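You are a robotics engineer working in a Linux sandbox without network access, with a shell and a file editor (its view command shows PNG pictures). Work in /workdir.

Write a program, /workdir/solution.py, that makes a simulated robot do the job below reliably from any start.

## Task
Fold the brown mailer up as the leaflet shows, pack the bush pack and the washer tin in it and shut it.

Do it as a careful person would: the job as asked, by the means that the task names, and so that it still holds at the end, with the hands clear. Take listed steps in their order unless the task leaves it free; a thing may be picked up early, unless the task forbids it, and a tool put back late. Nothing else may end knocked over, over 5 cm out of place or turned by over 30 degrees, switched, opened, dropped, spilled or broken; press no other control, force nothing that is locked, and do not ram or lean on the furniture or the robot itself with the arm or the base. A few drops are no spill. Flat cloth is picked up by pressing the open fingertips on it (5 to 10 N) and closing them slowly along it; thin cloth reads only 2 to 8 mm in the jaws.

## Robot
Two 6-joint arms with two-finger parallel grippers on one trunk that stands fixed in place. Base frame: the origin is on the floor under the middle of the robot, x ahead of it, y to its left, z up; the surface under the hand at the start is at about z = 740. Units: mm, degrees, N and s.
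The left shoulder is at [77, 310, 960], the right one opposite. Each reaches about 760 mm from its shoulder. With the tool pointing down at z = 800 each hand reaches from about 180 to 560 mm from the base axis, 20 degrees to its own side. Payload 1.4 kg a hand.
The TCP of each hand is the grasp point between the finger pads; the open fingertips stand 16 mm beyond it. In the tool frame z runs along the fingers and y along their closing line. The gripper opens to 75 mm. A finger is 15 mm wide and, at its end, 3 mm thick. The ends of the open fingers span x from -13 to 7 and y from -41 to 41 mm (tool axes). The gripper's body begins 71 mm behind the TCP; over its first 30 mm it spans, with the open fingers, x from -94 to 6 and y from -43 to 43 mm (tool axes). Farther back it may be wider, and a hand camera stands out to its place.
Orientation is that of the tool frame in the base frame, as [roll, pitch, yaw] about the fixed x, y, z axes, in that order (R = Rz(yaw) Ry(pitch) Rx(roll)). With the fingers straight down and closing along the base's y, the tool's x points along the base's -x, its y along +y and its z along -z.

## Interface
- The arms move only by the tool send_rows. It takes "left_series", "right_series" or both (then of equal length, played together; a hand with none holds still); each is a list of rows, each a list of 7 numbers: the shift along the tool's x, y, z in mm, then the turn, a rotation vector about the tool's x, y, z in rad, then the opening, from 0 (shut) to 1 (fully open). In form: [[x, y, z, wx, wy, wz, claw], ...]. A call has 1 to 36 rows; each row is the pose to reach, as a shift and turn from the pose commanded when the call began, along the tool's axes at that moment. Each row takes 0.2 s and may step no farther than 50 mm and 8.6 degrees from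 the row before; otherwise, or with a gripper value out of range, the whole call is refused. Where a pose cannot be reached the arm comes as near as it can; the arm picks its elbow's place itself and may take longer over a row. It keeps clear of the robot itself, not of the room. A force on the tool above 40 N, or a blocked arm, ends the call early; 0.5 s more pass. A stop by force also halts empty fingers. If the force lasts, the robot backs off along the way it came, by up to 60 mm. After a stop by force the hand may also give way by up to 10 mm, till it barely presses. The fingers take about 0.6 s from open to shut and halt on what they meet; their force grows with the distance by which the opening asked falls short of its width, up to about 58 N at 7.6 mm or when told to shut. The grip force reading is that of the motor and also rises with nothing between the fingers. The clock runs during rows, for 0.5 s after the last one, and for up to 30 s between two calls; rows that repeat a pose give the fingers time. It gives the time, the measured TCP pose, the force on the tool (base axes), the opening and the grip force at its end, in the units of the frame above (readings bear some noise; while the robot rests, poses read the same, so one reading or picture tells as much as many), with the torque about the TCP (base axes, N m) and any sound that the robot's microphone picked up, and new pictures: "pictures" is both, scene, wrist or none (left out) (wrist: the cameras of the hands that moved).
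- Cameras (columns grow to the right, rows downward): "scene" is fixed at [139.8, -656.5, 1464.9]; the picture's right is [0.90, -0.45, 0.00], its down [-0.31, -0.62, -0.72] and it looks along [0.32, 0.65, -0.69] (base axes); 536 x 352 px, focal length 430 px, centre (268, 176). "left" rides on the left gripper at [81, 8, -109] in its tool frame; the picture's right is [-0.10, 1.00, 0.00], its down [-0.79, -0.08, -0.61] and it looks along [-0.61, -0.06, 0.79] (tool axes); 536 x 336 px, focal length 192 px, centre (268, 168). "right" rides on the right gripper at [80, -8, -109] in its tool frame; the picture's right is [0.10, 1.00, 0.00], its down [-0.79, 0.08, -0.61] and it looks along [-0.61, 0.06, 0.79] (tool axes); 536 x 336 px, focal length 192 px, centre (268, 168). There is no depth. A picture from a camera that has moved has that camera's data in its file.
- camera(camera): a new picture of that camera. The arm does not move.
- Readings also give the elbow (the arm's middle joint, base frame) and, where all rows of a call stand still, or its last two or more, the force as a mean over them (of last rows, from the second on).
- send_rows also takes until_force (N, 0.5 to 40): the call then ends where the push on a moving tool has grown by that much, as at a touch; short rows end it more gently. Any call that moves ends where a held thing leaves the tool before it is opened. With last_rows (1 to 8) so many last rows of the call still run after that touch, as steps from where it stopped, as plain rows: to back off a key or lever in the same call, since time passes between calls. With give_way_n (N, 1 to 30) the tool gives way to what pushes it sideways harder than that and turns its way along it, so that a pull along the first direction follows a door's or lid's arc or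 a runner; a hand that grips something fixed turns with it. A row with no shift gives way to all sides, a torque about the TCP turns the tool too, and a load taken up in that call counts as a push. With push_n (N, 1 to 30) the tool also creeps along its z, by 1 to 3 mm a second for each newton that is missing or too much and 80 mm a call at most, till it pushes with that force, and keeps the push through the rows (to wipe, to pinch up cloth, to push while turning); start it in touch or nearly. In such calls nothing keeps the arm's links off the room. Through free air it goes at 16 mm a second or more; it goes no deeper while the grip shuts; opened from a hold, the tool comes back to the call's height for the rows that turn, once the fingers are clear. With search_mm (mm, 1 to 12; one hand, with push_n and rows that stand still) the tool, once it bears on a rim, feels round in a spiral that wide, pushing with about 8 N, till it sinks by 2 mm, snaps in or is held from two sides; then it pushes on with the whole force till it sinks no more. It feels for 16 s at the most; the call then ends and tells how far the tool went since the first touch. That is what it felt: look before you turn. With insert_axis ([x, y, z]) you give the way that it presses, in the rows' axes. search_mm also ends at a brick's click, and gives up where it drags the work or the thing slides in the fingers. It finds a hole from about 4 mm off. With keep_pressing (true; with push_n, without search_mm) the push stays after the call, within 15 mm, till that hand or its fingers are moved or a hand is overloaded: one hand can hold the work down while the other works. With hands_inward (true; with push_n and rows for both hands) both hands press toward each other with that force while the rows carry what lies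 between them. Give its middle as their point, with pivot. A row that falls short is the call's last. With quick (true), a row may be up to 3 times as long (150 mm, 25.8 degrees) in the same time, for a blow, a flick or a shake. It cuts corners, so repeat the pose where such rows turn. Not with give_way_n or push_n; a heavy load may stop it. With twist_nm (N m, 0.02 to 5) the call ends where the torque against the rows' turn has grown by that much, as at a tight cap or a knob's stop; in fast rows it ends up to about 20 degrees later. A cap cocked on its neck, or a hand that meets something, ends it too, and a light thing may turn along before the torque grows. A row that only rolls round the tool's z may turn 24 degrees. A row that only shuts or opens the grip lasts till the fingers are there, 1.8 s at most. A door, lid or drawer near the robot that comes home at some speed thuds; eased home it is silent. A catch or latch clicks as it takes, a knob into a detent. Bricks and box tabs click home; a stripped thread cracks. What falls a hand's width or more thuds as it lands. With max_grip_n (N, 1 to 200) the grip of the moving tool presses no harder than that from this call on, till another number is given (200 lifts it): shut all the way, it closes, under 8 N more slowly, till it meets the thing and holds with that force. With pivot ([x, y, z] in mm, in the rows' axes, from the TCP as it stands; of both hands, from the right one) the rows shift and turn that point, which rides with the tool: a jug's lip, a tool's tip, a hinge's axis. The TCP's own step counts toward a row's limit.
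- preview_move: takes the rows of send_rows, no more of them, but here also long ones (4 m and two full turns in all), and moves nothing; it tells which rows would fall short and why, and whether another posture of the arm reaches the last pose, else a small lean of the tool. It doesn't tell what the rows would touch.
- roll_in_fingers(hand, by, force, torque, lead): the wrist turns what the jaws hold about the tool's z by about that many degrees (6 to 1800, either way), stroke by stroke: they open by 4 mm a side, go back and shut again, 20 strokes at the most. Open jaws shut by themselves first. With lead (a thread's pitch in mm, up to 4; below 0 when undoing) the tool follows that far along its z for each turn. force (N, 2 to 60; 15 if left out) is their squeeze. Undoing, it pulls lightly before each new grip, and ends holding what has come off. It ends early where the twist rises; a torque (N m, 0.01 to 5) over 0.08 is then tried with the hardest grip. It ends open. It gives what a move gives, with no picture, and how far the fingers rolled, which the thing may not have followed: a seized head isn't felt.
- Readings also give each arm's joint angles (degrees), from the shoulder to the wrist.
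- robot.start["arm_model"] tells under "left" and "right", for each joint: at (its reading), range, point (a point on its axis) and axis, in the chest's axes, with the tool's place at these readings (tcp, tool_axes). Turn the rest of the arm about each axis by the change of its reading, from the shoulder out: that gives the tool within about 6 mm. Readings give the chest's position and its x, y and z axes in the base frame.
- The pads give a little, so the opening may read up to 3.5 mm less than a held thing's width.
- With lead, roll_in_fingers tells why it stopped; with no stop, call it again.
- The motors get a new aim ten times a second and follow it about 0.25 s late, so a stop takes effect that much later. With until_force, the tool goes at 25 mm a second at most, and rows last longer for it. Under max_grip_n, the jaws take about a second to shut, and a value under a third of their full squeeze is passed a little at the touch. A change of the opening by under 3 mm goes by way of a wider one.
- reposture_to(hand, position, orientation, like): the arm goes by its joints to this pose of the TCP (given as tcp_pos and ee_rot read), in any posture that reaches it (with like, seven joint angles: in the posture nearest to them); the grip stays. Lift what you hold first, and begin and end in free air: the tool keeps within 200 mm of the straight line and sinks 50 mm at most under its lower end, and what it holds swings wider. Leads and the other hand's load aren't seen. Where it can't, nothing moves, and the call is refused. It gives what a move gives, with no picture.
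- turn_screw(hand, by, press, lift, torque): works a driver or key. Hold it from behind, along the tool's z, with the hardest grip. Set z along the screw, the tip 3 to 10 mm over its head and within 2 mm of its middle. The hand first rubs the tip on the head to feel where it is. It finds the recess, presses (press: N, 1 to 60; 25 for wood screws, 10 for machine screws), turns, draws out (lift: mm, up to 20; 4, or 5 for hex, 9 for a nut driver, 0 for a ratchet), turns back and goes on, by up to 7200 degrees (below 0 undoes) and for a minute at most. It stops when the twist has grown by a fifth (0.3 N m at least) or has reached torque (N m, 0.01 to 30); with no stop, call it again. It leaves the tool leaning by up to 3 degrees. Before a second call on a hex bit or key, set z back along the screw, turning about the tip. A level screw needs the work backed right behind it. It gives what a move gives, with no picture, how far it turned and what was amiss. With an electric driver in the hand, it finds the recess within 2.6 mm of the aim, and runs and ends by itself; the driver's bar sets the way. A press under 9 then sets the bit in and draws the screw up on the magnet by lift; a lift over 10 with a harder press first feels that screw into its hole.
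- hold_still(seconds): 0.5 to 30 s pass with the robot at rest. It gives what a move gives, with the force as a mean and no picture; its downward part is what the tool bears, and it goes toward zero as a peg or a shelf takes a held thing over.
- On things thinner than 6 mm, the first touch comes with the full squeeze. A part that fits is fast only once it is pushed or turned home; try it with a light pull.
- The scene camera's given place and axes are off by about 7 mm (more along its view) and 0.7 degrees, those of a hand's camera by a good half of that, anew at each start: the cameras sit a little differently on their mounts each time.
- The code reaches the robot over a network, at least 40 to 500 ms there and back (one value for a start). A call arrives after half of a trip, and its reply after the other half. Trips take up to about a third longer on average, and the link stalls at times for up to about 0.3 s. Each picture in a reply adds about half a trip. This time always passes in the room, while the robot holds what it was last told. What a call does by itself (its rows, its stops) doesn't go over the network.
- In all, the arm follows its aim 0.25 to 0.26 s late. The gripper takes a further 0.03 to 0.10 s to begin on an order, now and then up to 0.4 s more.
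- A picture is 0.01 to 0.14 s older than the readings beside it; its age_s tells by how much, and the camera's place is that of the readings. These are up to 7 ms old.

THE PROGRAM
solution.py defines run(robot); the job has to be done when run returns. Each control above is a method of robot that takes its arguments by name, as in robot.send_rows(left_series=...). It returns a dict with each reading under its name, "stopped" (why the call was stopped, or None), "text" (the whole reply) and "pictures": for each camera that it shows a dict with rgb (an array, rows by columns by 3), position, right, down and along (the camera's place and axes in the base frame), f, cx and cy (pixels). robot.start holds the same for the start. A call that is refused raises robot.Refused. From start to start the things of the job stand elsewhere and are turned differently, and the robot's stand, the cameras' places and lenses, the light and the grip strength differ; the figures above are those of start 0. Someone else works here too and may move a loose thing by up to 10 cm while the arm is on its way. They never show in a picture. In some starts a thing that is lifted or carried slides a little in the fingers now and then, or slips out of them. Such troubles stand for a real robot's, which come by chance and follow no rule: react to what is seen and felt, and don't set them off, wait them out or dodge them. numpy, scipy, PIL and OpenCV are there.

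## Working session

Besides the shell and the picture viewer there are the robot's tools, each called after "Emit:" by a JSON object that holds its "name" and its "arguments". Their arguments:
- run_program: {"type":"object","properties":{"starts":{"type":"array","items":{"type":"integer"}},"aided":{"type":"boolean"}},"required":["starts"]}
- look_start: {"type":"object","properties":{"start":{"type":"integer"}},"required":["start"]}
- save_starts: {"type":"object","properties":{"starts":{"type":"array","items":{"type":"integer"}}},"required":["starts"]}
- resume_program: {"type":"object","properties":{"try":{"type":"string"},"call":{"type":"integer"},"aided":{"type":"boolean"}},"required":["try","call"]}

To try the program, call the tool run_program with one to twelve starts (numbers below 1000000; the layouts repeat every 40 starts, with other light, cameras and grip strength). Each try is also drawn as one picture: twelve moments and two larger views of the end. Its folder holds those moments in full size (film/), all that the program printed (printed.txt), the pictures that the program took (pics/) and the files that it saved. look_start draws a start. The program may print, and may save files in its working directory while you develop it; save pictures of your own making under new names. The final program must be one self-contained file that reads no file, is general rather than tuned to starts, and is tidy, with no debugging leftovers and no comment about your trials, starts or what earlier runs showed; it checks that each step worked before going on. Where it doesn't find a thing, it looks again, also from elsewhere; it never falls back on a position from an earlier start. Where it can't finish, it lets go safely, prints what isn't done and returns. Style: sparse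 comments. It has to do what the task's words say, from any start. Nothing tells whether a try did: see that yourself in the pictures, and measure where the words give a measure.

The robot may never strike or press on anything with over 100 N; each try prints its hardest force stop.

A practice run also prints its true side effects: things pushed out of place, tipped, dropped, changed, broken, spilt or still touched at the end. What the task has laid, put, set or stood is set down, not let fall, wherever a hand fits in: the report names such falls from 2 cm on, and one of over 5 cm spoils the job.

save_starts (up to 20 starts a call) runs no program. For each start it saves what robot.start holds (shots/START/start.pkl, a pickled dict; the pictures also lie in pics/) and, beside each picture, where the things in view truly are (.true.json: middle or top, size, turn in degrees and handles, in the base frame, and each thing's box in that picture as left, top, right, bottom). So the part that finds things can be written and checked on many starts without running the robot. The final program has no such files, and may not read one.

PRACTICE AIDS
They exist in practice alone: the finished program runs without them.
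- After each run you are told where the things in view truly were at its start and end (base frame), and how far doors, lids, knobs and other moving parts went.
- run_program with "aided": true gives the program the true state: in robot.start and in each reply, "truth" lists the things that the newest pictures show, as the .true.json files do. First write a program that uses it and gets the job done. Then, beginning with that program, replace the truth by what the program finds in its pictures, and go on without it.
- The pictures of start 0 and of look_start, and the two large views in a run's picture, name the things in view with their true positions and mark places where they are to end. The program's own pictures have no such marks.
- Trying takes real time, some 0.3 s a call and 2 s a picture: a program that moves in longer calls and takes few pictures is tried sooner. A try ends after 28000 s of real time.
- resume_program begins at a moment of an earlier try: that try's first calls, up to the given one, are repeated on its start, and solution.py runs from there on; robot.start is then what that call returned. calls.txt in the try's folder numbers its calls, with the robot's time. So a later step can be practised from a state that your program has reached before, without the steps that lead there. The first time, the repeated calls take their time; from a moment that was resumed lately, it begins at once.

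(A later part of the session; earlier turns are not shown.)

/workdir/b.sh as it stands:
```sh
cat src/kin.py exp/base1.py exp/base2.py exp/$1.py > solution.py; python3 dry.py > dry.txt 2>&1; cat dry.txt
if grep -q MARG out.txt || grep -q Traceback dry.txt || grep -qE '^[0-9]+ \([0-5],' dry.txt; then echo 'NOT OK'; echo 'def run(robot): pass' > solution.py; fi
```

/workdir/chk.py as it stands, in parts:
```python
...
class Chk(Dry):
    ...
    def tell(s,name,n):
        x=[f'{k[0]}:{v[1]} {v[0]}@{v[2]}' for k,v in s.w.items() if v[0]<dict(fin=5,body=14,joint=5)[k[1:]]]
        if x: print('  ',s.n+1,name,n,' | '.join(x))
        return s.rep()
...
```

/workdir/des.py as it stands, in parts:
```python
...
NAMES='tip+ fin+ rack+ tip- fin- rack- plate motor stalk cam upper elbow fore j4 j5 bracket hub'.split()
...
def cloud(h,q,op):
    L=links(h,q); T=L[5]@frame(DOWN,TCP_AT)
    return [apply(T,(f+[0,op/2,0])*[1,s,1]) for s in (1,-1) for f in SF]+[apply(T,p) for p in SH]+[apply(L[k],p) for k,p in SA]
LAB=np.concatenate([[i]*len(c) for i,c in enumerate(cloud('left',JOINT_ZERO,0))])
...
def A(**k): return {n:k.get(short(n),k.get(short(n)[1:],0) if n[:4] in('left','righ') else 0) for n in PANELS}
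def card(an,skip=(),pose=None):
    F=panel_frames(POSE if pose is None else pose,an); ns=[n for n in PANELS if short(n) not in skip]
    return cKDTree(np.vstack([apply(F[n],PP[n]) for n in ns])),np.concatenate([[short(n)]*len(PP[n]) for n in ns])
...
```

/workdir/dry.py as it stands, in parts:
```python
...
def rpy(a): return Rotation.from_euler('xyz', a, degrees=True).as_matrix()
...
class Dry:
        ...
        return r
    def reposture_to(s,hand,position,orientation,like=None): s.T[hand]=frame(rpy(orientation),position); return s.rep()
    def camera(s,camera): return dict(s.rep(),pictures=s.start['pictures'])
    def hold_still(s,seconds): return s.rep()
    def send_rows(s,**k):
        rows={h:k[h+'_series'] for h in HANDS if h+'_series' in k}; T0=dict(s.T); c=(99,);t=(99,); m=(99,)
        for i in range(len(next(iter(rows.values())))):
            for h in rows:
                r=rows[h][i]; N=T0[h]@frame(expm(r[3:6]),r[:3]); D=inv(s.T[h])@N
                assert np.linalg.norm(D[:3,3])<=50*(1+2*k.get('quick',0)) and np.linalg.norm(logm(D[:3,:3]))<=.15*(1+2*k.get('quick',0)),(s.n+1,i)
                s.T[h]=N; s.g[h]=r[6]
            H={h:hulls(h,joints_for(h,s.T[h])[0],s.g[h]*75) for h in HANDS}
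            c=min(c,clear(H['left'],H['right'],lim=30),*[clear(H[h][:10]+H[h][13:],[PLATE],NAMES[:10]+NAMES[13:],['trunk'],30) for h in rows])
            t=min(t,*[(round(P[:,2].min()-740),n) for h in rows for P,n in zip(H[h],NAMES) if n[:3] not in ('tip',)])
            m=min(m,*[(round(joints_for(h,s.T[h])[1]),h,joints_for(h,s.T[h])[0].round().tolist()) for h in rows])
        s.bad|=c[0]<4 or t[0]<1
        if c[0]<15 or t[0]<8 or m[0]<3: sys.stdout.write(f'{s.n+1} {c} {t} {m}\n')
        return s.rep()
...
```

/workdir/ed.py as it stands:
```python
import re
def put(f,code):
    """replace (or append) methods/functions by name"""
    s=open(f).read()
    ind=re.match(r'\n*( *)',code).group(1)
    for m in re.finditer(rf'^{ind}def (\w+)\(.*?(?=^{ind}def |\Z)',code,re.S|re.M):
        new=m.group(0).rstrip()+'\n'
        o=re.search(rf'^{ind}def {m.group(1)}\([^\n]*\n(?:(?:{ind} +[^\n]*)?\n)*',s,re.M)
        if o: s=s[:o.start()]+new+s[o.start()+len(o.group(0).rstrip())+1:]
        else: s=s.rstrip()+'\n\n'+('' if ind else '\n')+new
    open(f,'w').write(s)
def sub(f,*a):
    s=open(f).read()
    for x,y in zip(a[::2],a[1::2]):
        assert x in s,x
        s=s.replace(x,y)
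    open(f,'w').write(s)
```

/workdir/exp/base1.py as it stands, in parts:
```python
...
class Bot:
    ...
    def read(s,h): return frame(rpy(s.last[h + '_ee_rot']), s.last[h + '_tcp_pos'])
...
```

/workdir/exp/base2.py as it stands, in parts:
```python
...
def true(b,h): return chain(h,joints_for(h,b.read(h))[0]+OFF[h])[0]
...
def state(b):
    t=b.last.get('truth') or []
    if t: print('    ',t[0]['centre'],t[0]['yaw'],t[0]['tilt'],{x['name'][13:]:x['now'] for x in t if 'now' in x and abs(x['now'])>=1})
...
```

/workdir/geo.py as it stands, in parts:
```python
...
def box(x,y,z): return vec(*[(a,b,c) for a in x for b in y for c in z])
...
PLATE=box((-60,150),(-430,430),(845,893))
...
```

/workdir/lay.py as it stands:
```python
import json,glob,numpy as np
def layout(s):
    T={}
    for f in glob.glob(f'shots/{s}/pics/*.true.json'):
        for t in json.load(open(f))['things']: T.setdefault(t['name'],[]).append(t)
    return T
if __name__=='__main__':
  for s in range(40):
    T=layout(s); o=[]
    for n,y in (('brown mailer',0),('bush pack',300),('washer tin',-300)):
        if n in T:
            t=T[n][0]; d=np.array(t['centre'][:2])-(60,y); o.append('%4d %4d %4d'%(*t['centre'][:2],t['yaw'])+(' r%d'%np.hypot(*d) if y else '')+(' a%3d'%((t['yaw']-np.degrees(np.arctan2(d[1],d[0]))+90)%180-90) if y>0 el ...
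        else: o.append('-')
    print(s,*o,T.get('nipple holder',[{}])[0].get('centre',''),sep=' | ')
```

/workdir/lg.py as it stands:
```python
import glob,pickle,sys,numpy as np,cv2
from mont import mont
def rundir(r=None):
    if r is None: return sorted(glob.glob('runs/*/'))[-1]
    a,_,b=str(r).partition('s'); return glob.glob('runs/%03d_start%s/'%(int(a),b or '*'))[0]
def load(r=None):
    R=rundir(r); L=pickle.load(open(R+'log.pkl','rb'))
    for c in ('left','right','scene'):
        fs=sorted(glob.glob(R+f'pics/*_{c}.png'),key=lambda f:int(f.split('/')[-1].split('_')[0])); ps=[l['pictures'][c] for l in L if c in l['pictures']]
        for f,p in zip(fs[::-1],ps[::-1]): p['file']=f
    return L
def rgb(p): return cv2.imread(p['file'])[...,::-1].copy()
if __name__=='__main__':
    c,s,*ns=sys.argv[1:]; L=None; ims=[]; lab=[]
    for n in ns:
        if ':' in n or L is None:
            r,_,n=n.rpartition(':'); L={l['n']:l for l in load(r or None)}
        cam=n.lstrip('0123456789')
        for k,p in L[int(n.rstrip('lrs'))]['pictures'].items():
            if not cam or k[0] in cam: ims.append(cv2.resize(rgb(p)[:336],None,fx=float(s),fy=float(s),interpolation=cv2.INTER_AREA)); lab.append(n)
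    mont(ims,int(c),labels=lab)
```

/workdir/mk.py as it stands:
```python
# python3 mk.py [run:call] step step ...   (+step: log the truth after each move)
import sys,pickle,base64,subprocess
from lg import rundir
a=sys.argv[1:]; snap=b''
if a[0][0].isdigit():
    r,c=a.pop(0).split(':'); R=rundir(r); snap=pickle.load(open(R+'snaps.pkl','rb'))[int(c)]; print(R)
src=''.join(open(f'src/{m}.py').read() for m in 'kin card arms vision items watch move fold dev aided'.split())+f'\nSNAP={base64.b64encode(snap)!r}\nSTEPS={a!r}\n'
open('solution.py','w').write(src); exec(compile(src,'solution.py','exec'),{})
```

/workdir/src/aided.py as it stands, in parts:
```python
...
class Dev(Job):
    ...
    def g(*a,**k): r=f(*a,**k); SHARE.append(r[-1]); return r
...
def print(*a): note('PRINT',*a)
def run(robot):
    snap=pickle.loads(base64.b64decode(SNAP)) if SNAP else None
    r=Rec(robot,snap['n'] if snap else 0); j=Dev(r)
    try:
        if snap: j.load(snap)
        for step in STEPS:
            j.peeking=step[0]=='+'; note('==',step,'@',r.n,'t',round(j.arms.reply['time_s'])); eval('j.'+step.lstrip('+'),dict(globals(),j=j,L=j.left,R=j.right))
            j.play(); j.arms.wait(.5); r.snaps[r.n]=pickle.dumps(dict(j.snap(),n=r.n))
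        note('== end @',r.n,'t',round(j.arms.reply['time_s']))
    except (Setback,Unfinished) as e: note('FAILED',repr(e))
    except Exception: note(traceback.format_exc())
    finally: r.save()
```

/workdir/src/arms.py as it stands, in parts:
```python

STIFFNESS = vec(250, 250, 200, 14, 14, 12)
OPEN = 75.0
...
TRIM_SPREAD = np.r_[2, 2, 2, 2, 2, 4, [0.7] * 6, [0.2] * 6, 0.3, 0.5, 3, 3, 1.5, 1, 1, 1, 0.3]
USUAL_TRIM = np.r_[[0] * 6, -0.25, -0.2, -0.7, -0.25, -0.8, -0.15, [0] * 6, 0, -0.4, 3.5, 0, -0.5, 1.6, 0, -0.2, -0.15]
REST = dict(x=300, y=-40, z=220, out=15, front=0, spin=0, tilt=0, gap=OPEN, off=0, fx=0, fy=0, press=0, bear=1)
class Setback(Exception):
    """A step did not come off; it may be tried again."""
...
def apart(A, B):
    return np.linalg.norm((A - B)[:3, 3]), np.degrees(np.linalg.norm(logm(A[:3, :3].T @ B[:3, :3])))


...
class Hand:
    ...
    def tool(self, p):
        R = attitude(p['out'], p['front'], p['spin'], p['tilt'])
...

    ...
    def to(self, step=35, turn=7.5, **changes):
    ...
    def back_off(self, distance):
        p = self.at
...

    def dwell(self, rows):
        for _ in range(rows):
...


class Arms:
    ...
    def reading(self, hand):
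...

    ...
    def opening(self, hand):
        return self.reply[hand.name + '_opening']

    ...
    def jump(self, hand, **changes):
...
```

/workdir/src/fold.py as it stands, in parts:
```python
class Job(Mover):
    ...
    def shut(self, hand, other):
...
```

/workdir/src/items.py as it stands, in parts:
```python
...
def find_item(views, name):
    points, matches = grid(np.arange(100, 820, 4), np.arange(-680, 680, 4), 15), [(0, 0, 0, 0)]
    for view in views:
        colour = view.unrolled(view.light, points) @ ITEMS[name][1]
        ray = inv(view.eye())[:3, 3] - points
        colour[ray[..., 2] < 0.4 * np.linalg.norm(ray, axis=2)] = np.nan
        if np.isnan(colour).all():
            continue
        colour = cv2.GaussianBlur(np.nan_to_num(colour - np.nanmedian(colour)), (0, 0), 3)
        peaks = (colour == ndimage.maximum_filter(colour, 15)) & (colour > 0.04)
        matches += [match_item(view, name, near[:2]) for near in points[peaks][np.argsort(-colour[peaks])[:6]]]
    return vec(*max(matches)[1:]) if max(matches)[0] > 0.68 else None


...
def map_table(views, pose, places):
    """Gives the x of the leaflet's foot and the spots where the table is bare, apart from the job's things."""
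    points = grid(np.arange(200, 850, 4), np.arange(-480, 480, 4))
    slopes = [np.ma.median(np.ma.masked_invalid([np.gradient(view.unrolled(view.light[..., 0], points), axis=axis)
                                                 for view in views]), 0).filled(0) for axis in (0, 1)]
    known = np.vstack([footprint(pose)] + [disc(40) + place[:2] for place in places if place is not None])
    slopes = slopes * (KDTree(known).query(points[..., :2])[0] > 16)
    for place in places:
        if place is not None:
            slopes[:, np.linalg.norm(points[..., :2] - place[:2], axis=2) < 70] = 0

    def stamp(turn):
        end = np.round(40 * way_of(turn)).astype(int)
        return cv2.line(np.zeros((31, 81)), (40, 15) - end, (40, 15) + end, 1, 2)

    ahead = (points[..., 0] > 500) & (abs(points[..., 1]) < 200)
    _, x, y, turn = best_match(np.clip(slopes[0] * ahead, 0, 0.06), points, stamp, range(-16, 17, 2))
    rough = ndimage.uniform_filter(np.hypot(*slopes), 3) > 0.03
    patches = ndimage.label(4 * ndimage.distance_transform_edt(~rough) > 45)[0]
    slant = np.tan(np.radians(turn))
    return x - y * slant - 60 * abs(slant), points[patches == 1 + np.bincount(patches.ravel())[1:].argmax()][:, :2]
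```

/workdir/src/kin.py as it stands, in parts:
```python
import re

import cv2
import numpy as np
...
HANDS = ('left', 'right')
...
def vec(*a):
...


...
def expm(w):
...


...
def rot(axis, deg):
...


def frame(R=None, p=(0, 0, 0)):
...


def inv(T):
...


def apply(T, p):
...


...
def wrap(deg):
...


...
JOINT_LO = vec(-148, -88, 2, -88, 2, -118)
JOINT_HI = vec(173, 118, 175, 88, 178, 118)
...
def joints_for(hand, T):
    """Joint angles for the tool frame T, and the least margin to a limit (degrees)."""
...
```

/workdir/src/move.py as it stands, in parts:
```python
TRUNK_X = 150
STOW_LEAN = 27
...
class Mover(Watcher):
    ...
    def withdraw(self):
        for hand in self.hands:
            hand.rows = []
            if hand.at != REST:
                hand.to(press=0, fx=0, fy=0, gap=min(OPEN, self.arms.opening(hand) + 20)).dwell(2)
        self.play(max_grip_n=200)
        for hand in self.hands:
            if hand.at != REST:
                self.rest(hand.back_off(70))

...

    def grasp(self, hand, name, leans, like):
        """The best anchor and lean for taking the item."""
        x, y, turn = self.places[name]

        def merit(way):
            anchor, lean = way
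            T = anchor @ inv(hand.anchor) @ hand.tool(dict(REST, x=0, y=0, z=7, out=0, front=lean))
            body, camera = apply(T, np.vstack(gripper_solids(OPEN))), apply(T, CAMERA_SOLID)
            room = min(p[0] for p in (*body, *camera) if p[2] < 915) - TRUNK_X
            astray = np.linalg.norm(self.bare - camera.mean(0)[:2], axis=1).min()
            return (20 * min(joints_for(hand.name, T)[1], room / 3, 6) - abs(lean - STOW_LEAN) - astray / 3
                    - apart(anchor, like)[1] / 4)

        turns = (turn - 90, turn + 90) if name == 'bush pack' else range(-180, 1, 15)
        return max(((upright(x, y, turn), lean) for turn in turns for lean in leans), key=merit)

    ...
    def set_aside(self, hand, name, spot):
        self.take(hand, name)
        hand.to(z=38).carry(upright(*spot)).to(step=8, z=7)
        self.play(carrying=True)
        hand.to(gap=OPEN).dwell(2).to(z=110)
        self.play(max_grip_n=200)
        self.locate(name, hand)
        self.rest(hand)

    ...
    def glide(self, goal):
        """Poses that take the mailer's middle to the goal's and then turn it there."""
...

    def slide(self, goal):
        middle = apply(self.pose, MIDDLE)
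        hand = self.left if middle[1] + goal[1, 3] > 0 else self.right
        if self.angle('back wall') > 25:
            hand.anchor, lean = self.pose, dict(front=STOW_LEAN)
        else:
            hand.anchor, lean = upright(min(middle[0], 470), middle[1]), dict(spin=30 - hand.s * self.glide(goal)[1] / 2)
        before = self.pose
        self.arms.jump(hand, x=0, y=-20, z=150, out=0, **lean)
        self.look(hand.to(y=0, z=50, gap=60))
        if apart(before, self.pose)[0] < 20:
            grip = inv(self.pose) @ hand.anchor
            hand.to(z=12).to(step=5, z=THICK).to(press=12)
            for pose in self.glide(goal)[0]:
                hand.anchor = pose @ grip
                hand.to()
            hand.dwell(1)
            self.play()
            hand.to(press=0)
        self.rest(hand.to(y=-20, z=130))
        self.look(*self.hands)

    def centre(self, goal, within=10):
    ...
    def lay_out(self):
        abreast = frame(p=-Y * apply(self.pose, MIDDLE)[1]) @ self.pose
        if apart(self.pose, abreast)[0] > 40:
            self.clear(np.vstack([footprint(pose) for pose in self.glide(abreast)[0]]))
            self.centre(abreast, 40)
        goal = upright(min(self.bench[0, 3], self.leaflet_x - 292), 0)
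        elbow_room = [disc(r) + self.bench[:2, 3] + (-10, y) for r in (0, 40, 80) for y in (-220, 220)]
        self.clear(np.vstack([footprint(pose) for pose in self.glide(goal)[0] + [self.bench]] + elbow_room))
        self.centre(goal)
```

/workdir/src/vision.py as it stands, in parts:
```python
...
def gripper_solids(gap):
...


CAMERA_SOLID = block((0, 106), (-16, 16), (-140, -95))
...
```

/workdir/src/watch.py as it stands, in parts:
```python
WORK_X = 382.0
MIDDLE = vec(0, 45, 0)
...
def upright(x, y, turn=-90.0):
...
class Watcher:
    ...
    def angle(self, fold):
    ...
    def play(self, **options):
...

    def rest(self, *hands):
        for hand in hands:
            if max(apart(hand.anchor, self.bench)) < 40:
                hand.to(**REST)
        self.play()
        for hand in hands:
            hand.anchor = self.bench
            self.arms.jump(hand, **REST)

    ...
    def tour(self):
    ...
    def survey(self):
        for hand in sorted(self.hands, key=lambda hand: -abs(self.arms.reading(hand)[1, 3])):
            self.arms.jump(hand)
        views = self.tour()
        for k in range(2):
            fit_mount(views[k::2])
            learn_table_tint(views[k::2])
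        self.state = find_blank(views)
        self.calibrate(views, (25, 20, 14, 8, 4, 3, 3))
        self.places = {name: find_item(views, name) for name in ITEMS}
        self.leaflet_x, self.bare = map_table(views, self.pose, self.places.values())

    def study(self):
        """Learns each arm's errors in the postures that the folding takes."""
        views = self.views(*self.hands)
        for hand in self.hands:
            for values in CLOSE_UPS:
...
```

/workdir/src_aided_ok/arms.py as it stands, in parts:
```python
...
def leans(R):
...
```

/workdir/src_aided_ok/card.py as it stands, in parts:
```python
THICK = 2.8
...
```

```bash
cd /workdir && python3 - <<'EOF'
from ed import *
put('src/move.py','''
    def grasp(self, hand, name):
        """The best anchor and leans for taking the item; a pack taken askew lines up as the jaws shut."""
        x, y, turn = self.places[name]

        def merit(way):
            turn, skew, front, out = way
            anchor = upright(x, y, turn + skew)
            T = anchor @ inv(hand.anchor) @ hand.tool(dict(REST, x=0, y=0, z=7, out=out, front=front))
            body, camera = apply(T, np.vstack(gripper_solids(OPEN))), apply(T, CAMERA_SOLID)
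            room = min(p[0] for p in (*body, *camera) if p[2] < 930) - TRUNK_X
            margin = min(joints_for(hand.name, frame(p=Z * z) @ T)[1] for z in (0, 90))
            astray = np.linalg.norm(self.bare - camera.mean(0)[:2], axis=1).min()
            return (30 * min(margin, room / 6, 6) - abs(front - STOW_LEAN) - 3 * abs(out) - skew ** 2 / 12 - astray / 3
                    - abs(wrap(turn + skew + 90)) / 4)

        turns, skews = ((turn - 90, turn + 90), range(-24, 25, 12)) if name == 'bush pack' else (range(-180, 1, 15), [0])
        turn, skew, front, out = max(product(turns, skews, (STOW_LEAN, 12, -5, 42, 55), range(-14, 15, 7)), key=merit)
        return upright(x, y, turn + skew), dict(front=front, out=out)

    def take(self, hand, name):
        for _ in range(4):
            hand.anchor, leans = self.grasp(hand, name)
            self.arms.jump(hand, x=0, y=0, z=110, **leans)
            for z in (90, 45):
                before, place = self.places[name], self.locate(name, hand.to(z=z))
                if place is None:
                    raise Setback(f'the {name} is not where it was')
                moved = upright(*place) @ inv(upright(*before))
                if max(apart(hand.anchor, moved @ hand.anchor)) > 18:
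                    hand.to(z=110)
                    self.play()
                    break
                hand.anchor = moved @ hand.anchor
            else:
                hand.to().to(step=12, z=6.5 + 0.35 * abs(leans['out'])).to(gap=0).dwell(4)
                self.play(max_grip_n=30)
                self.places[name] = None
                if 44 < self.arms.opening(hand) < 56:
                    return
                break
        raise Setback(f'the {name} is not in the jaws')
''')
sub('src/move.py',"""    def grasp(self""","""    def search(self, name):
        if self.places[name] is None and self.locate(name, *self.hands) is None:
            self.places[name] = find_item(self.tour(), name)
        if self.places[name] is None:
            raise Setback(f'the {name} is not in sight')

    def grasp(self""","""        x, y, turn = self.places[name]

        def merit""","""        self.search(name)
        x, y, turn = self.places[name]

        def merit""")
sub('src/kin.py',"import re\n","import re\nfrom itertools import product\n")
sub('src/items.py',"ray[..., 2] < 0.4 * np.linalg.norm(ray, axis=2)","ray[..., 2] < (ray ** 2).sum(2) / 1500")
EOF
cat > sim.py <<'EOF'
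# kinematic rehearsal with true places: clearances against card, leaflet, fixture, trunk, other arm
import sys,des,pickle
from des import *
from dry import Dry,rpy
from lay import layout
ns={}; exec(compile(''.join(open(f'src/{m}.py').read() for m in 'kin card arms vision items watch move fold'.split()),'x','exec'),ns); ns['STIFFNESS'][:]=1e9; ns['USUAL_TRIM'][:]=0
FOLDS=ns['FOLDS']
def boxd(P,B): return np.linalg.norm(np.maximum(0,np.maximum(B.min(0)-P,P-B.max(0))),axis=1)
class Chk(Dry):
    on=True; skip=()
    def test(s,Q):
        if not s.on: return
        j=s.j; key=(j.state.tobytes(),s.skip)
        if getattr(s,'ck',0)!=key: s.ck=key; s.card=card(dict(zip(FOLDS,j.state[6:])),s.skip,j.pose)
        for h in Q:
            o=[k for k in HANDS if k!=h][0]; qo=Q.get(o,joints_for(o,s.T[o])[0])
            P=np.vstack(cloud(h,Q[h],s.g[h]*75)); d=P[:,2]-740; w=np.full(len(P),'table',object)
            for t,n in [(boxd(P,PLATE)-8+100*(LAB==10),'trunk'),(boxd(apply(inv(frame(rot(Y,-63),(j.leaflet_x,0,740))),P),box((0,297),(-260,260),(-100,0))),'leaflet')]+[(boxd(P,B),'fixture') for B in s.fix]:
                w[t<d]=n; d=np.minimum(d,t)
            key=(o,qo.tobytes(),s.g[o])
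            if getattr(s,'key',0)!=key: s.key=key; s.tree=(cKDTree(np.vstack(cloud(o,qo,s.g[o]*75))),np.array(['@'+n for n in NAMES])[LAB])
            for T,l in [s.card,s.tree]:
                e,i=T.query(P,distance_upper_bound=20); k=e<d; w[k]=l[i[k]]; d=np.minimum(d,e)
            for n,M in (('fin',FIN),('body',BODY)):
                i=np.flatnonzero(M)[d[M].argmin()]; s.w[h[0]+n]=min(s.w.get(h[0]+n,(99,)),(int(round(d[i])),NAMES[LAB[i]]+'/'+w[i],s.i))
            m=min((Q[h]-JOINT_LO).min(),(JOINT_HI-Q[h]).min(),(Q[h][2]-24)/2); s.w[h[0]+'joint']=min(s.w.get(h[0]+'joint',(99,)),(int(m),str(Q[h].round().astype(int).tolist()).replace(' ',''),s.i))
    def tell(s,name,n):
        x=[f'{k[0]}:{v[1]} {v[0]}@{v[2]}' for k,v in s.w.items() if v[0]<dict(fin=4,body=12,joint=4)[k[1:]]]
        f=sys._getframe()
        while f.f_code.co_name in ('tell','send_rows','reposture_to','play','jump','look','locate','views'): f=f.f_back
        if x: print('  ',f.f_code.co_name,f.f_lineno-f.f_code.co_firstlineno,name,n,' | '.join(x))
        return s.rep()
    def rep(s): return dict(super().rep(),**{h+'_opening':s.g[h]*75 or (50 if 'take' in (sys._getframe(5).f_code.co_name,) else 2.5) for h in HANDS} if len(__import__('traceback').extract_stack())>5 else {})
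    def reposture_to(s,hand,position,orientation,like=None):
        a=joints_for(hand,s.T[hand])[0]; s.T[hand]=frame(rpy(orientation),position); b=joints_for(hand,s.T[hand])[0]; s.w={}
        for s.i in range(1,9): s.test({hand:a+(b-a)*s.i/8})
        return s.tell('jump',8)
    def send_rows(s,**k):
        rows={h:k[h+'_series'] for h in HANDS if h+'_series' in k}; T0=dict(s.T); s.w={}
        for s.i in range(len(next(iter(rows.values())))):
            for h in rows: r=rows[h][s.i]; s.T[h]=T0[h]@frame(expm(r[3:6]),r[:3]); s.g[h]=r[6]
            s.test({h:joints_for(h,s.T[h])[0] for h in rows})
        return s.tell('rows',s.i+1)
class Sim(ns['Job']):
    def __init__(s,n):
        s.d=d=Chk(n); d.j=s; super().__init__(d); T=layout(n); P=lambda n:vec(*T[n][0]['centre'][:2],T[n][0]['yaw'])
        s.state=np.r_[P('brown mailer'),np.zeros(19)]; s.true={n:P(n) for n in ns['ITEMS']}; s.places=dict(s.true)
        fx,fy=P('nipple holder')[:2] if 'nipple holder' in T else (np.clip(round((max(s.state[0]+85,ns['footprint'](s.pose)[:,0].max()-150)-40)/50)*50+40,390,590),max(380,s.true['bush pack'][1]+110))
        s.leaflet_x=fx+165; s.bare=ns['grid'](np.arange(fx-274+50,850,8),np.arange(-305,fy-75,8)).reshape(-1,3)[:,:2]; s.bare=s.bare[(s.bare[:,0]<fx+130)|(abs(s.bare[:,1])>280)]
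        d.fix=[box((fx-135,fx+75),(fy-38,900),(700,790)),box((fx-80,fx+80),(fy+45,900),(700,850))]
        s.choose_bench()
        for h in sorted(s.hands,key=lambda h:-abs(s.arms.reading(h)[1,3])): s.arms.jump(h)
    def look(s,*h,**k): s.play()
    def views(s,*h): s.play(); return []
    def calibrate(s,*a): pass
    def locate(s,n,*h): s.play(); s.places[n]=s.true[n]; return s.true[n]
    def grasp(s,h,n):
        a,l=super().grasp(h,n); sk=round((np.degrees(np.arctan2(a[1,0],a[0,0]))-s.true[n][2])%180-90)*('pack' in n)
        if sk or l!=dict(front=27,out=0): print('  ',n,'skew',sk,l)
        return a,l
    def take(s,h,n):
        super().take(h,n)
        if s.spot is not None: s.true[n]=vec(*s.spot,0)
    spot=None
    def set_aside(s,h,n,spot): s.spot=spot; s.said+=[n[:4],spot.astype(int).tolist()]; super().set_aside(h,n,spot); s.spot=None
    def slide(s,goal): super().slide(goal); s.state[:3]=*goal[:2,3],np.degrees(np.arctan2(goal[1,0],goal[0,0]))
    def go(s,step,skip='',on=True,**k):
        s.K=getattr(s,'K',{})|k; an=A(**s.K); s.state[6:]=[an[n] for n in FOLDS]; s.d.skip=tuple(skip.split()); s.d.on=on
        if on: print(step)
        eval('j.'+step,dict(ns,j=s,L=s.left,R=s.right)); s.play()
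if __name__=='__main__':
    for n in map(int,sys.argv[1:]):
        j=Sim(n); j.said=[]
        try:
            j.lay_out()
            for name,h in zip(ns['ITEMS'],(j.right,j.left)):
                if name[:4] not in j.said: j.take(h,name); j.rest(h.to(z=110))
        except Exception as e: print(repr(e))
        print('^',n,j.leaflet_x,*j.said)
EOF
python3 - <<'EOF'
from ed import *
sub('src/watch.py',"""self.places.values())
""","""self.places.values())
        self.choose_bench()

    def choose_bench(self):
        self.bench = upright(min(WORK_X, self.leaflet_x - 200), 0)
""")
EOF
(python3 sim.py $(seq 0 19) > v/s1.txt 2>&1 &  python3 sim.py $(seq 20 39) > v/s2.txt 2>&1; wait); cat v/s1.txt v/s2.txt | cut -c1-170
```

```text
   rest 4 rows 17 r:[-1,63,14,87,77,-28] -4@16
   rest 7 jump 8 r:[-2,57,24,86,76,-26] 0@1
^ 0 655.0
   bush pack skew 0 {'front': 42, 'out': 14}
   set_aside 3 rows 20 l:plate/fixture 5@19
   set_aside 5 rows 6 l:fin+/fixture 0@0 | l:rack+/fixture 0@0
^ 1 555 bush [510, 287]
   slide 8 jump 8 l:[41,57,38,86,90,13] 2@8
^ 2 655 wash [514, -289] bush [514, 287]
   slide 8 jump 8 l:[35,70,14,88,90,19] -4@8
   slide 9 rows 3 l:[34,80,14,85,90,18] -4@2
   slide 17 rows 18 l:[34,82,14,83,90,18] -4@0
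   rest 4 rows 17 l:[-2,63,14,87,77,-29] -4@16
   rest 7 jump 8 l:[-2,57,24,86,77,-27] 0@1
^ 3 755 wash [510, -297]
^ 4 655 wash [514, -289]
   bush pack skew -12 {'front': 27, 'out': 0}
   rest 4 rows 17 l:[-1,51,34,88,77,-28] 0@16
   rest 7 jump 8 l:[-2,46,41,86,77,-26] 1@1
^ 5 605 bush [512, 287]
^ 6 555.0 bush [510, 287]
   slide 8 jump 8 r:[31,62,27,87,90,1] 0@8
   slide 17 rows 14 r:[33,85,14,80,90,3] -4@9
   rest 4 rows 6 r:[36,79,14,87,90,6] -4@3
   rest 7 jump 8 r:[31,64,24,86,88,5] 0@1
   slide 8 jump 8 l:[37,70,14,87,90,12] -4@8
   slide 9 rows 3 l:[35,80,14,85,90,11] -4@2
   slide 17 rows 14 l:[35,82,14,83,90,11] -4@0
   rest 4 rows 16 l:[-6,39,55,87,76,-17] 0@15
   rest 7 jump 8 l:[-6,35,60,86,76,-16] 1@1
   washer tin skew 0 {'front': 42, 'out': 0}
^ 7 705.0
   slide 8 jump 8 r:[34,69,14,88,90,37] -4@8
   slide 9 rows 3 r:[33,77,14,88,90,36] -4@1
   slide 17 rows 26 r:[33,82,14,83,90,35] -4@0
^ 8 755 wash [510, -305]
   bush pack skew 0 {'front': 12, 'out': 0}
   set_aside 5 rows 6 l:fin+/fixture 0@0
   slide 17 rows 14 r:[37,81,24,75,90,7] 0@11
   rest 4 rows 6 r:[38,75,14,87,90,8] -4@4
   rest 7 jump 8 r:[33,64,24,86,88,6] 0@1
   slide 8 jump 8 r:[42,69,14,88,90,-29] -4@8
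   slide 9 rows 3 r:[41,73,14,88,90,-30] -4@0
   slide 17 rows 24 r:[40,74,30,75,90,-31] 3@0
   rest 4 rows 6 r:[37,71,14,88,90,48] -4@5
   rest 7 jump 8 r:[32,64,24,86,88,41] 0@1
   washer tin skew 0 {'front': 42, 'out': 0}
^ 9 705 bush [508, 295]
   set_aside 5 rows 6 l:fin+/fixture 2@0
   slide 17 rows 21 r:[36,85,14,80,90,6] -4@18
   rest 4 rows 6 r:[36,85,14,80,90,6] -4@0
   rest 7 jump 8 r:[32,64,24,86,88,6] 0@1
   slide 8 jump 8 l:[43,69,14,88,90,-55] -4@8
   slide 9 rows 3 l:[42,69,22,88,90,-55] -1@0
   rest 4 rows 6 l:[35,65,26,88,90,72] 0@5
   rest 7 jump 8 l:[29,59,34,86,88,62] 1@1
^ 10 755 bush [510, 287]
   slide 8 jump 8 l:[34,69,14,87,90,4] -4@8
   slide 9 rows 4 l:[34,66,24,86,90,4] 0@0
   slide 17 rows 12 l:[35,85,14,80,90,5] -4@8
   rest 4 rows 6 l:[36,85,14,80,90,6] -4@0
   rest 7 jump 8 l:[32,64,24,86,88,6] 0@1
   slide 8 jump 8 r:[36,69,14,87,90,30] -4@8
   slide 9 rows 3 r:[35,73,14,87,90,29] -4@0
   slide 17 rows 20 r:[35,82,14,83,90,29] -4@0
^ 11 655 bush [514, 287]
   slide 17 rows 18 r:[33,85,14,80,90,3] -4@13
   rest 4 rows 6 r:[36,79,14,87,90,6] -4@3
   rest 7 jump 8 r:[31,64,24,86,88,5] 0@1
   slide 8 jump 8 r:[36,70,14,87,90,18] -4@8
   slide 9 rows 3 r:[35,77,14,88,90,17] -4@1
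   slide 17 rows 21 r:[35,82,14,83,90,17] -4@0
   rest 4 rows 18 r:[-5,61,14,87,77,-30] -4@17
   rest 7 jump 8 r:[-5,55,24,86,77,-27] 0@1
^ 12 755
   __init__ 7 jump 8 r:[-29,7,89,84,89,-28] 3@1
   slide 8 jump 8 l:[39,69,14,88,90,-6] -4@8
   slide 9 rows 3 l:[37,80,14,85,90,-8] -4@2
   slide 17 rows 15 l:[37,82,14,83,90,-8] -4@0
   rest 4 rows 6 l:[39,67,23,88,90,24] 0@5
   rest 7 jump 8 l:[33,60,31,86,88,20] 1@1
^ 13 705.0 bush [516, 303]
^ 14 555.0 wash [510, -289] bush [510, 287]
   set_aside 5 rows 6 l:fin+/fixture 0@0
   slide 17 rows 22 r:[37,78,29,73,90,7] 2@19
   rest 4 rows 6 r:[38,75,14,88,90,8] -4@4
   rest 7 jump 8 r:[33,64,24,86,88,7] 0@1
   slide 8 jump 8 l:[40,69,14,88,90,-5] -4@8
   slide 9 rows 3 l:[39,73,14,88,90,-5] -4@0
   slide 17 rows 15 l:[39,79,22,80,90,-6] -1@0
   rest 4 rows 6 l:[39,67,23,87,90,24] 0@5
   rest 7 jump 8 l:[33,60,32,86,88,20] 1@1
   washer tin skew 0 {'front': 42, 'out': 0}
^ 15 705.0 bush [508, 295]
^ 16 605.0 bush [512, 287]
   set_aside 5 rows 6 l:fin+/fixture 2@0
^ 17 655 bush [514, 287]
   set_aside 5 rows 6 l:fin+/fixture 2@0
^ 18 605 wash [512, -289] bush [512, 287]
^ 19 655.0 wash [514, -289]
   __init__ 7 jump 8 r:[19,4,92,84,88,19] 3@1
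   set_aside 5 rows 6 l:fin+/fixture 2@0
^ 20 655 wash [514, -289] bush [514, 287]
   slide 17 rows 18 l:[37,85,14,80,90,7] -4@15
   rest 4 rows 6 l:[37,82,14,84,90,7] -4@2
   rest 7 jump 8 l:[32,64,24,86,88,6] 0@1
   slide 8 jump 8 l:[36,69,14,88,90,37] -4@8
   slide 9 rows 3 l:[35,73,14,88,90,37] -4@0
   slide 17 rows 21 l:[34,76,27,77,90,36] 1@0
^ 21 705 wash [516, -289]
   set_aside 5 rows 6 l:fin+/fixture 2@0
^ 22 605 bush [512, 287]
   slide 8 jump 8 l:[38,69,14,87,90,-20] -4@8
   slide 9 rows 3 l:[37,77,14,88,90,-21] -4@1
   slide 17 rows 23 l:[37,82,14,83,90,-22] -4@0
   rest 4 rows 6 l:[41,71,14,88,90,40] -4@5
   rest 7 jump 8 l:[35,64,24,86,88,34] 0@1
^ 23 705 wash [508, -297]
   slide 8 jump 8 r:[31,59,34,87,90,71] 0@8
   rest 4 rows 6 r:[40,63,31,87,90,-61] 1@5
   rest 7 jump 8 r:[34,56,38,85,88,-54] 2@1
^ 24 755.0
   rest 4 rows 6 l:[39,71,14,88,90,9] -4@5
   rest 7 jump 8 l:[33,64,24,86,88,7] 0@1
   slide 8 jump 8 r:[37,62,27,87,90,41] 0@8
^ 25 655 wash [514, -297]
   slide 8 jump 8 l:[38,70,14,88,90,-10] -4@8
   slide 9 rows 3 l:[37,80,14,85,90,-11] -4@2
   slide 17 rows 20 l:[37,82,14,83,90,-11] -4@0
   rest 4 rows 16 l:[41,64,29,87,90,29] 0@5
   bush pack skew 0 {'front': 27, 'out': -14}
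^ 26 705.0
   set_aside 5 rows 6 l:fin+/fixture 2@0
   slide 17 rows 18 r:[33,85,14,80,90,3] -4@13
   rest 4 rows 6 r:[36,79,14,87,90,6] -4@3
   rest 7 jump 8 r:[31,64,24,86,88,5] 0@1
   slide 8 jump 8 r:[38,70,14,88,90,-8] -4@8
   slide 9 rows 3 r:[37,77,14,88,90,-9] -4@1
   slide 17 rows 19 r:[37,82,14,83,90,-9] -4@0
   rest 4 rows 16 r:[42,61,34,85,90,28] 2@5
^ 27 755 bush [510, 287]
   bush pack skew 12 {'front': 27, 'out': -7}
   slide 17 rows 32 r:[33,85,14,80,90,3] -4@27
   rest 4 rows 6 r:[36,79,14,87,90,6] -4@3
   rest 7 jump 8 r:[31,64,24,86,88,5] 0@1
   slide 8 jump 8 r:[33,69,14,88,90,65] -4@8
   slide 9 rows 3 r:[33,72,14,88,90,65] -4@0
   slide 17 rows 33 r:[32,74,31,75,90,64] 3@0
   take 3 jump 8 r:[-21,66,31,58,101,21] 3@8
   rest 4 rows 3 r:[-21,66,31,58,101,21] 3@2
^ 28 705.0 bush [508, 287]
   slide 17 rows 17 l:[35,85,14,80,90,5] -4@13
   rest 4 rows 6 l:[36,82,14,84,90,6] -4@2
   rest 7 jump 8 l:[32,64,24,86,88,5] 0@1
   slide 8 jump 8 l:[41,69,14,88,90,-37] -4@8
   slide 9 rows 3 l:[40,77,14,88,90,-38] -4@1
   slide 17 rows 28 l:[40,82,14,83,90,-38] -4@0
   rest 4 rows 6 l:[37,71,14,88,90,55] -4@5
   rest 7 jump 8 l:[31,64,24,86,88,47] 0@1
   washer tin skew 0 {'front': 42, 'out': 0}
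^ 29 705
   rest 4 rows 17 r:[-2,43,48,87,76,-26] 0@16
   rest 7 jump 8 r:[-3,39,53,86,76,-24] 1@1
^ 30 605 wash [512, -289] bush [512, 287]
^ 31 605.0 wash [512, -289] bush [512, 287]
   rest 4 rows 6 r:[40,65,26,88,90,10] 0@5
   rest 7 jump 8 r:[34,59,34,86,88,7] 1@1
   rest 4 rows 6 l:[41,60,36,84,90,-46] 3@5
^ 32 705 bush [508, 295]
   slide 8 jump 8 r:[32,69,14,87,90,2] -4@8
   slide 9 rows 4 r:[32,67,22,87,90,2] 0@0
   slide 17 rows 13 r:[33,85,14,80,90,3] -4@8
   rest 4 rows 6 r:[36,79,14,87,90,6] -4@3
   rest 7 jump 8 r:[31,64,24,86,88,5] 0@1
   slide 8 jump 8 r:[38,70,14,87,90,-6] -4@8
   slide 9 rows 3 r:[37,77,14,88,90,-7] -4@1
   slide 17 rows 18 r:[37,82,14,83,90,-8] -4@0
   rest 4 rows 16 r:[41,62,33,86,90,25] 2@5
   washer tin skew 0 {'front': 42, 'out': 0}
^ 33 755.0 bush [510, 287]
   set_aside 5 rows 6 l:fin+/fixture 2@0
   slide 17 rows 17 r:[33,85,14,80,90,3] -4@12
   rest 4 rows 6 r:[36,79,14,87,90,6] -4@3
   rest 7 jump 8 r:[31,64,24,86,88,5] 0@1
   slide 8 jump 8 r:[36,70,14,88,90,23] -4@8
   slide 9 rows 3 r:[34,80,14,85,90,22] -4@2
   slide 17 rows 22 r:[34,82,14,83,90,22] -4@0
   rest 4 rows 18 r:[-2,63,14,87,78,-38] -4@17
   rest 7 jump 8 r:[-3,57,24,86,78,-35] 0@1
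^ 34 755.0 bush [510, 287]
   rest 4 rows 17 r:[-3,61,14,88,76,-23] -4@16
   rest 7 jump 8 r:[-4,55,24,86,76,-21] 0@1
^ 35 655 bush [514, 287] wash [514, -289]
   bush pack skew -12 {'front': 27, 'out': 0}
   set_aside 5 rows 6 l:fin+/fixture 3@0
^ 36 605 wash [512, -297] bush [512, 287]
   slide 8 jump 8 l:[36,69,14,88,90,-3] -4@8
   slide 9 rows 3 l:[34,80,14,85,90,-4] -4@2
   slide 17 rows 17 l:[34,82,14,83,90,-4] -4@0
^ 37 755
   set_aside 5 rows 6 l:fin+/fixture 0@0
   slide 8 jump 8 l:[31,69,14,88,90,34] -4@8
   slide 9 rows 4 l:[31,67,21,87,90,34] -1@0
^ 38 705 bush [588, 319]
   rest 4 rows 6 l:[39,71,14,88,90,9] -4@5
   rest 7 jump 8 l:[33,64,24,86,88,7] 0@1
   slide 8 jump 8 r:[43,69,14,88,90,-28] -4@8
   slide 9 rows 4 r:[42,67,22,87,90,-29] -1@0
   rest 4 rows 6 r:[37,71,14,88,90,48] -4@5
   rest 7 jump 8 r:[32,64,24,86,88,41] 0@1
   bush pack skew 0 {'front': 27, 'out': -7}
^ 39 705 wash [516, -289]
```

```bash
cd /workdir && python3 - <<'EOF'
from ed import *
put('src/watch.py','''
    def rest(self, *hands):
        for hand in hands:
            hand.to(**REST)
        for hand in hands:
            self.park(hand)
''')
sub('src/watch.py',"    def rest(","""    def park(self, hand):
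        self.play()
        hand.anchor = self.bench
        self.arms.jump(hand, **REST)

    def rest(""")
put('src/move.py','''
    def slide(self, goal):
        before, (x, y, _) = self.pose, apply(self.pose, MIDDLE)
        hand = self.left if y > 0 else self.right
        flat = self.angle('back wall') < 25
        hand.anchor = upright(min(x, 475), y, 25 * hand.s - 90 - self.glide(goal)[1] / 2) if flat else self.pose
        self.arms.jump(hand, x=0, y=0, z=110, out=0, front=np.interp(
            min(hand.anchor[0, 3], apply(goal, MIDDLE)[0]), (295, 370), (-3, STOW_LEAN)))
        self.look(hand.to(z=50, gap=60))
        if apart(before, self.pose)[0] < 20:
            grip = inv(self.pose) @ hand.anchor
            hand.to(z=12).to(step=5, z=THICK).to(press=12)
            self.play()
            for pose in self.glide(goal)[0]:
                hand.anchor = pose @ grip
                hand.to()
            hand.dwell(1)
            self.play()
            hand.to(press=0)
        self.park(hand.to(z=110))
        self.look(*self.hands)
''')
sub('src/move.py',"self.rest(hand.back_off(70))","self.park(hand.back_off(90))","""        self.locate(name, hand)
        self.rest(hand)""","""        self.locate(name, hand)
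        self.park(hand)""","room / 6","room / 4","hand.to(gap=OPEN).dwell(2).to(z=110)","hand.to(gap=68).dwell(2).to(z=100)")
sub('src/items.py',"(~rough) > 45","(~rough) > 50")
sub('sim.py',"box((fx-135,fx+75),(fy-38,900),(700,790))","box((fx-135,fx+75),(fy-38,900),(700,762)),box((fx-65,fx+65),(fy-16,900),(700,790))","        print('^',n,j.leaflet_x,*j.said)","        print('^',n,end=' ')","print('  ',n,'skew',sk,l)","print(n[:4],sk,*l.values(),end='; ')")
EOF
(python3 sim.py $(seq 0 19) > v/s1.txt 2>&1 &  python3 sim.py $(seq 20 39) > v/s2.txt 2>&1; wait); cat v/s1.txt v/s2.txt | cut -c1-170 | head -40
```

```text
   park 1 rows 14 r:[-59,43,48,87,77,-30] 0@13
   park 3 jump 8 r:[-53,39,54,86,77,-27] 1@1
   park 1 rows 13 l:[-14,70,14,83,76,-32] -4@5
   park 3 jump 8 l:[-26,63,24,86,80,-45] 0@1
^ 0 bush 0 27 14;    park 1 rows 13 r:[-108,7,100,84,80,-49] 3@12
^ 1 ^ 2    park 1 rows 13 l:[-16,68,14,88,75,-46] -4@7
   park 3 jump 8 l:[-23,63,24,86,81,-51] 0@1
^ 3    park 1 rows 13 l:[-23,70,14,85,74,-43] -4@5
   park 3 jump 8 l:[-31,64,24,86,81,-51] 0@1
^ 4 bush -12 27 0;    park 1 rows 13 r:[-73,28,72,88,79,-44] 0@12
   park 3 jump 8 r:[-65,26,74,86,79,-39] 1@1
^ 5    park 1 rows 13 r:[-89,27,74,87,77,-29] 1@12
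   park 3 jump 8 r:[-79,25,77,85,77,-27] 2@1
^ 6 wash 0 42 0;    park 1 rows 13 r:[-12,69,14,77,79,-9] -4@7
   park 3 jump 8 r:[-24,62,24,86,76,-24] 0@1
^ 7    park 1 rows 13 l:[15,-32,132,70,99,118] 0@11
^ 8 wash 0 42 0;    park 1 rows 13 r:[-11,70,14,72,80,-8] -4@6
   park 3 jump 8 r:[-25,62,24,86,77,-26] 0@1
^ 9 ^ 10    park 1 rows 13 r:[-29,65,14,88,77,-28] -4@9
   park 3 jump 8 r:[-33,60,24,86,78,-34] 0@1
^ 11    park 1 rows 13 l:[-12,70,14,80,78,-22] -4@5
   park 3 jump 8 l:[-27,63,24,86,78,-38] 0@1
^ 12    __init__ 7 jump 8 r:[-29,7,89,84,89,-28] 3@1
   park 1 rows 14 r:[-26,64,14,88,77,-25] -4@11
   park 3 jump 8 r:[-29,58,24,86,77,-30] 0@1
^ 13 ^ 14 wash 0 42 0; ^ 15 ^ 16    park 1 rows 14 r:[-29,65,14,88,77,-28] -4@10
   park 3 jump 8 r:[-34,59,24,86,78,-34] 0@1
^ 17 ^ 18    park 1 rows 13 l:[-1,72,14,87,73,-70] -4@6
   park 3 jump 8 l:[-5,66,24,86,84,-66] 0@1
^ 19    __init__ 7 jump 8 r:[19,4,92,84,88,19] 3@1
^ 20    park 1 rows 14 l:[-65,37,59,87,78,-39] 0@13
   park 3 jump 8 l:[-58,34,63,86,78,-35] 1@1
^ 21    park 1 rows 13 r:[-131,-10,117,86,82,-57] 1@12
   park 3 jump 8 r:[-116,-7,114,85,81,-51] 2@1
^ 22    park 1 rows 13 l:[-90,30,69,87,78,-39] 0@12
   park 3 jump 8 l:[-79,28,72,86,78,-35] 1@1
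^ 23    park 1 rows 13 r:[-12,68,14,85,80,-11] -4@7
   park 3 jump 8 r:[-25,61,24,86,77,-26] 0@1
   park 1 rows 13 l:[-10,71,14,88,71,-71] -4@5
   park 3 jump 8 l:[-12,65,24,86,85,-67] 0@1
```

```bash
cd /workdir && sed -i 's/j.rest(h.to(z=110))/j.park(h.to(z=110))/' sim.py && cat v/s1.txt v/s2.txt | grep -v "park" | cut -c1-150 | head; python3 mk.py 'survey()' '+lay_out()' 'study()' 'look(L,R)' 'look(L)' 'look(R)'
```

```text
^ 12    __init__ 7 jump 8 r:[-29,7,89,84,89,-28] 3@1
^ 19    __init__ 7 jump 8 r:[19,4,92,84,88,19] 3@1
^ 26 ^ 27 bush 12 27 -7;    take 3 jump 8 r:[-21,66,31,58,101,21] 3@8
^ 39 
```

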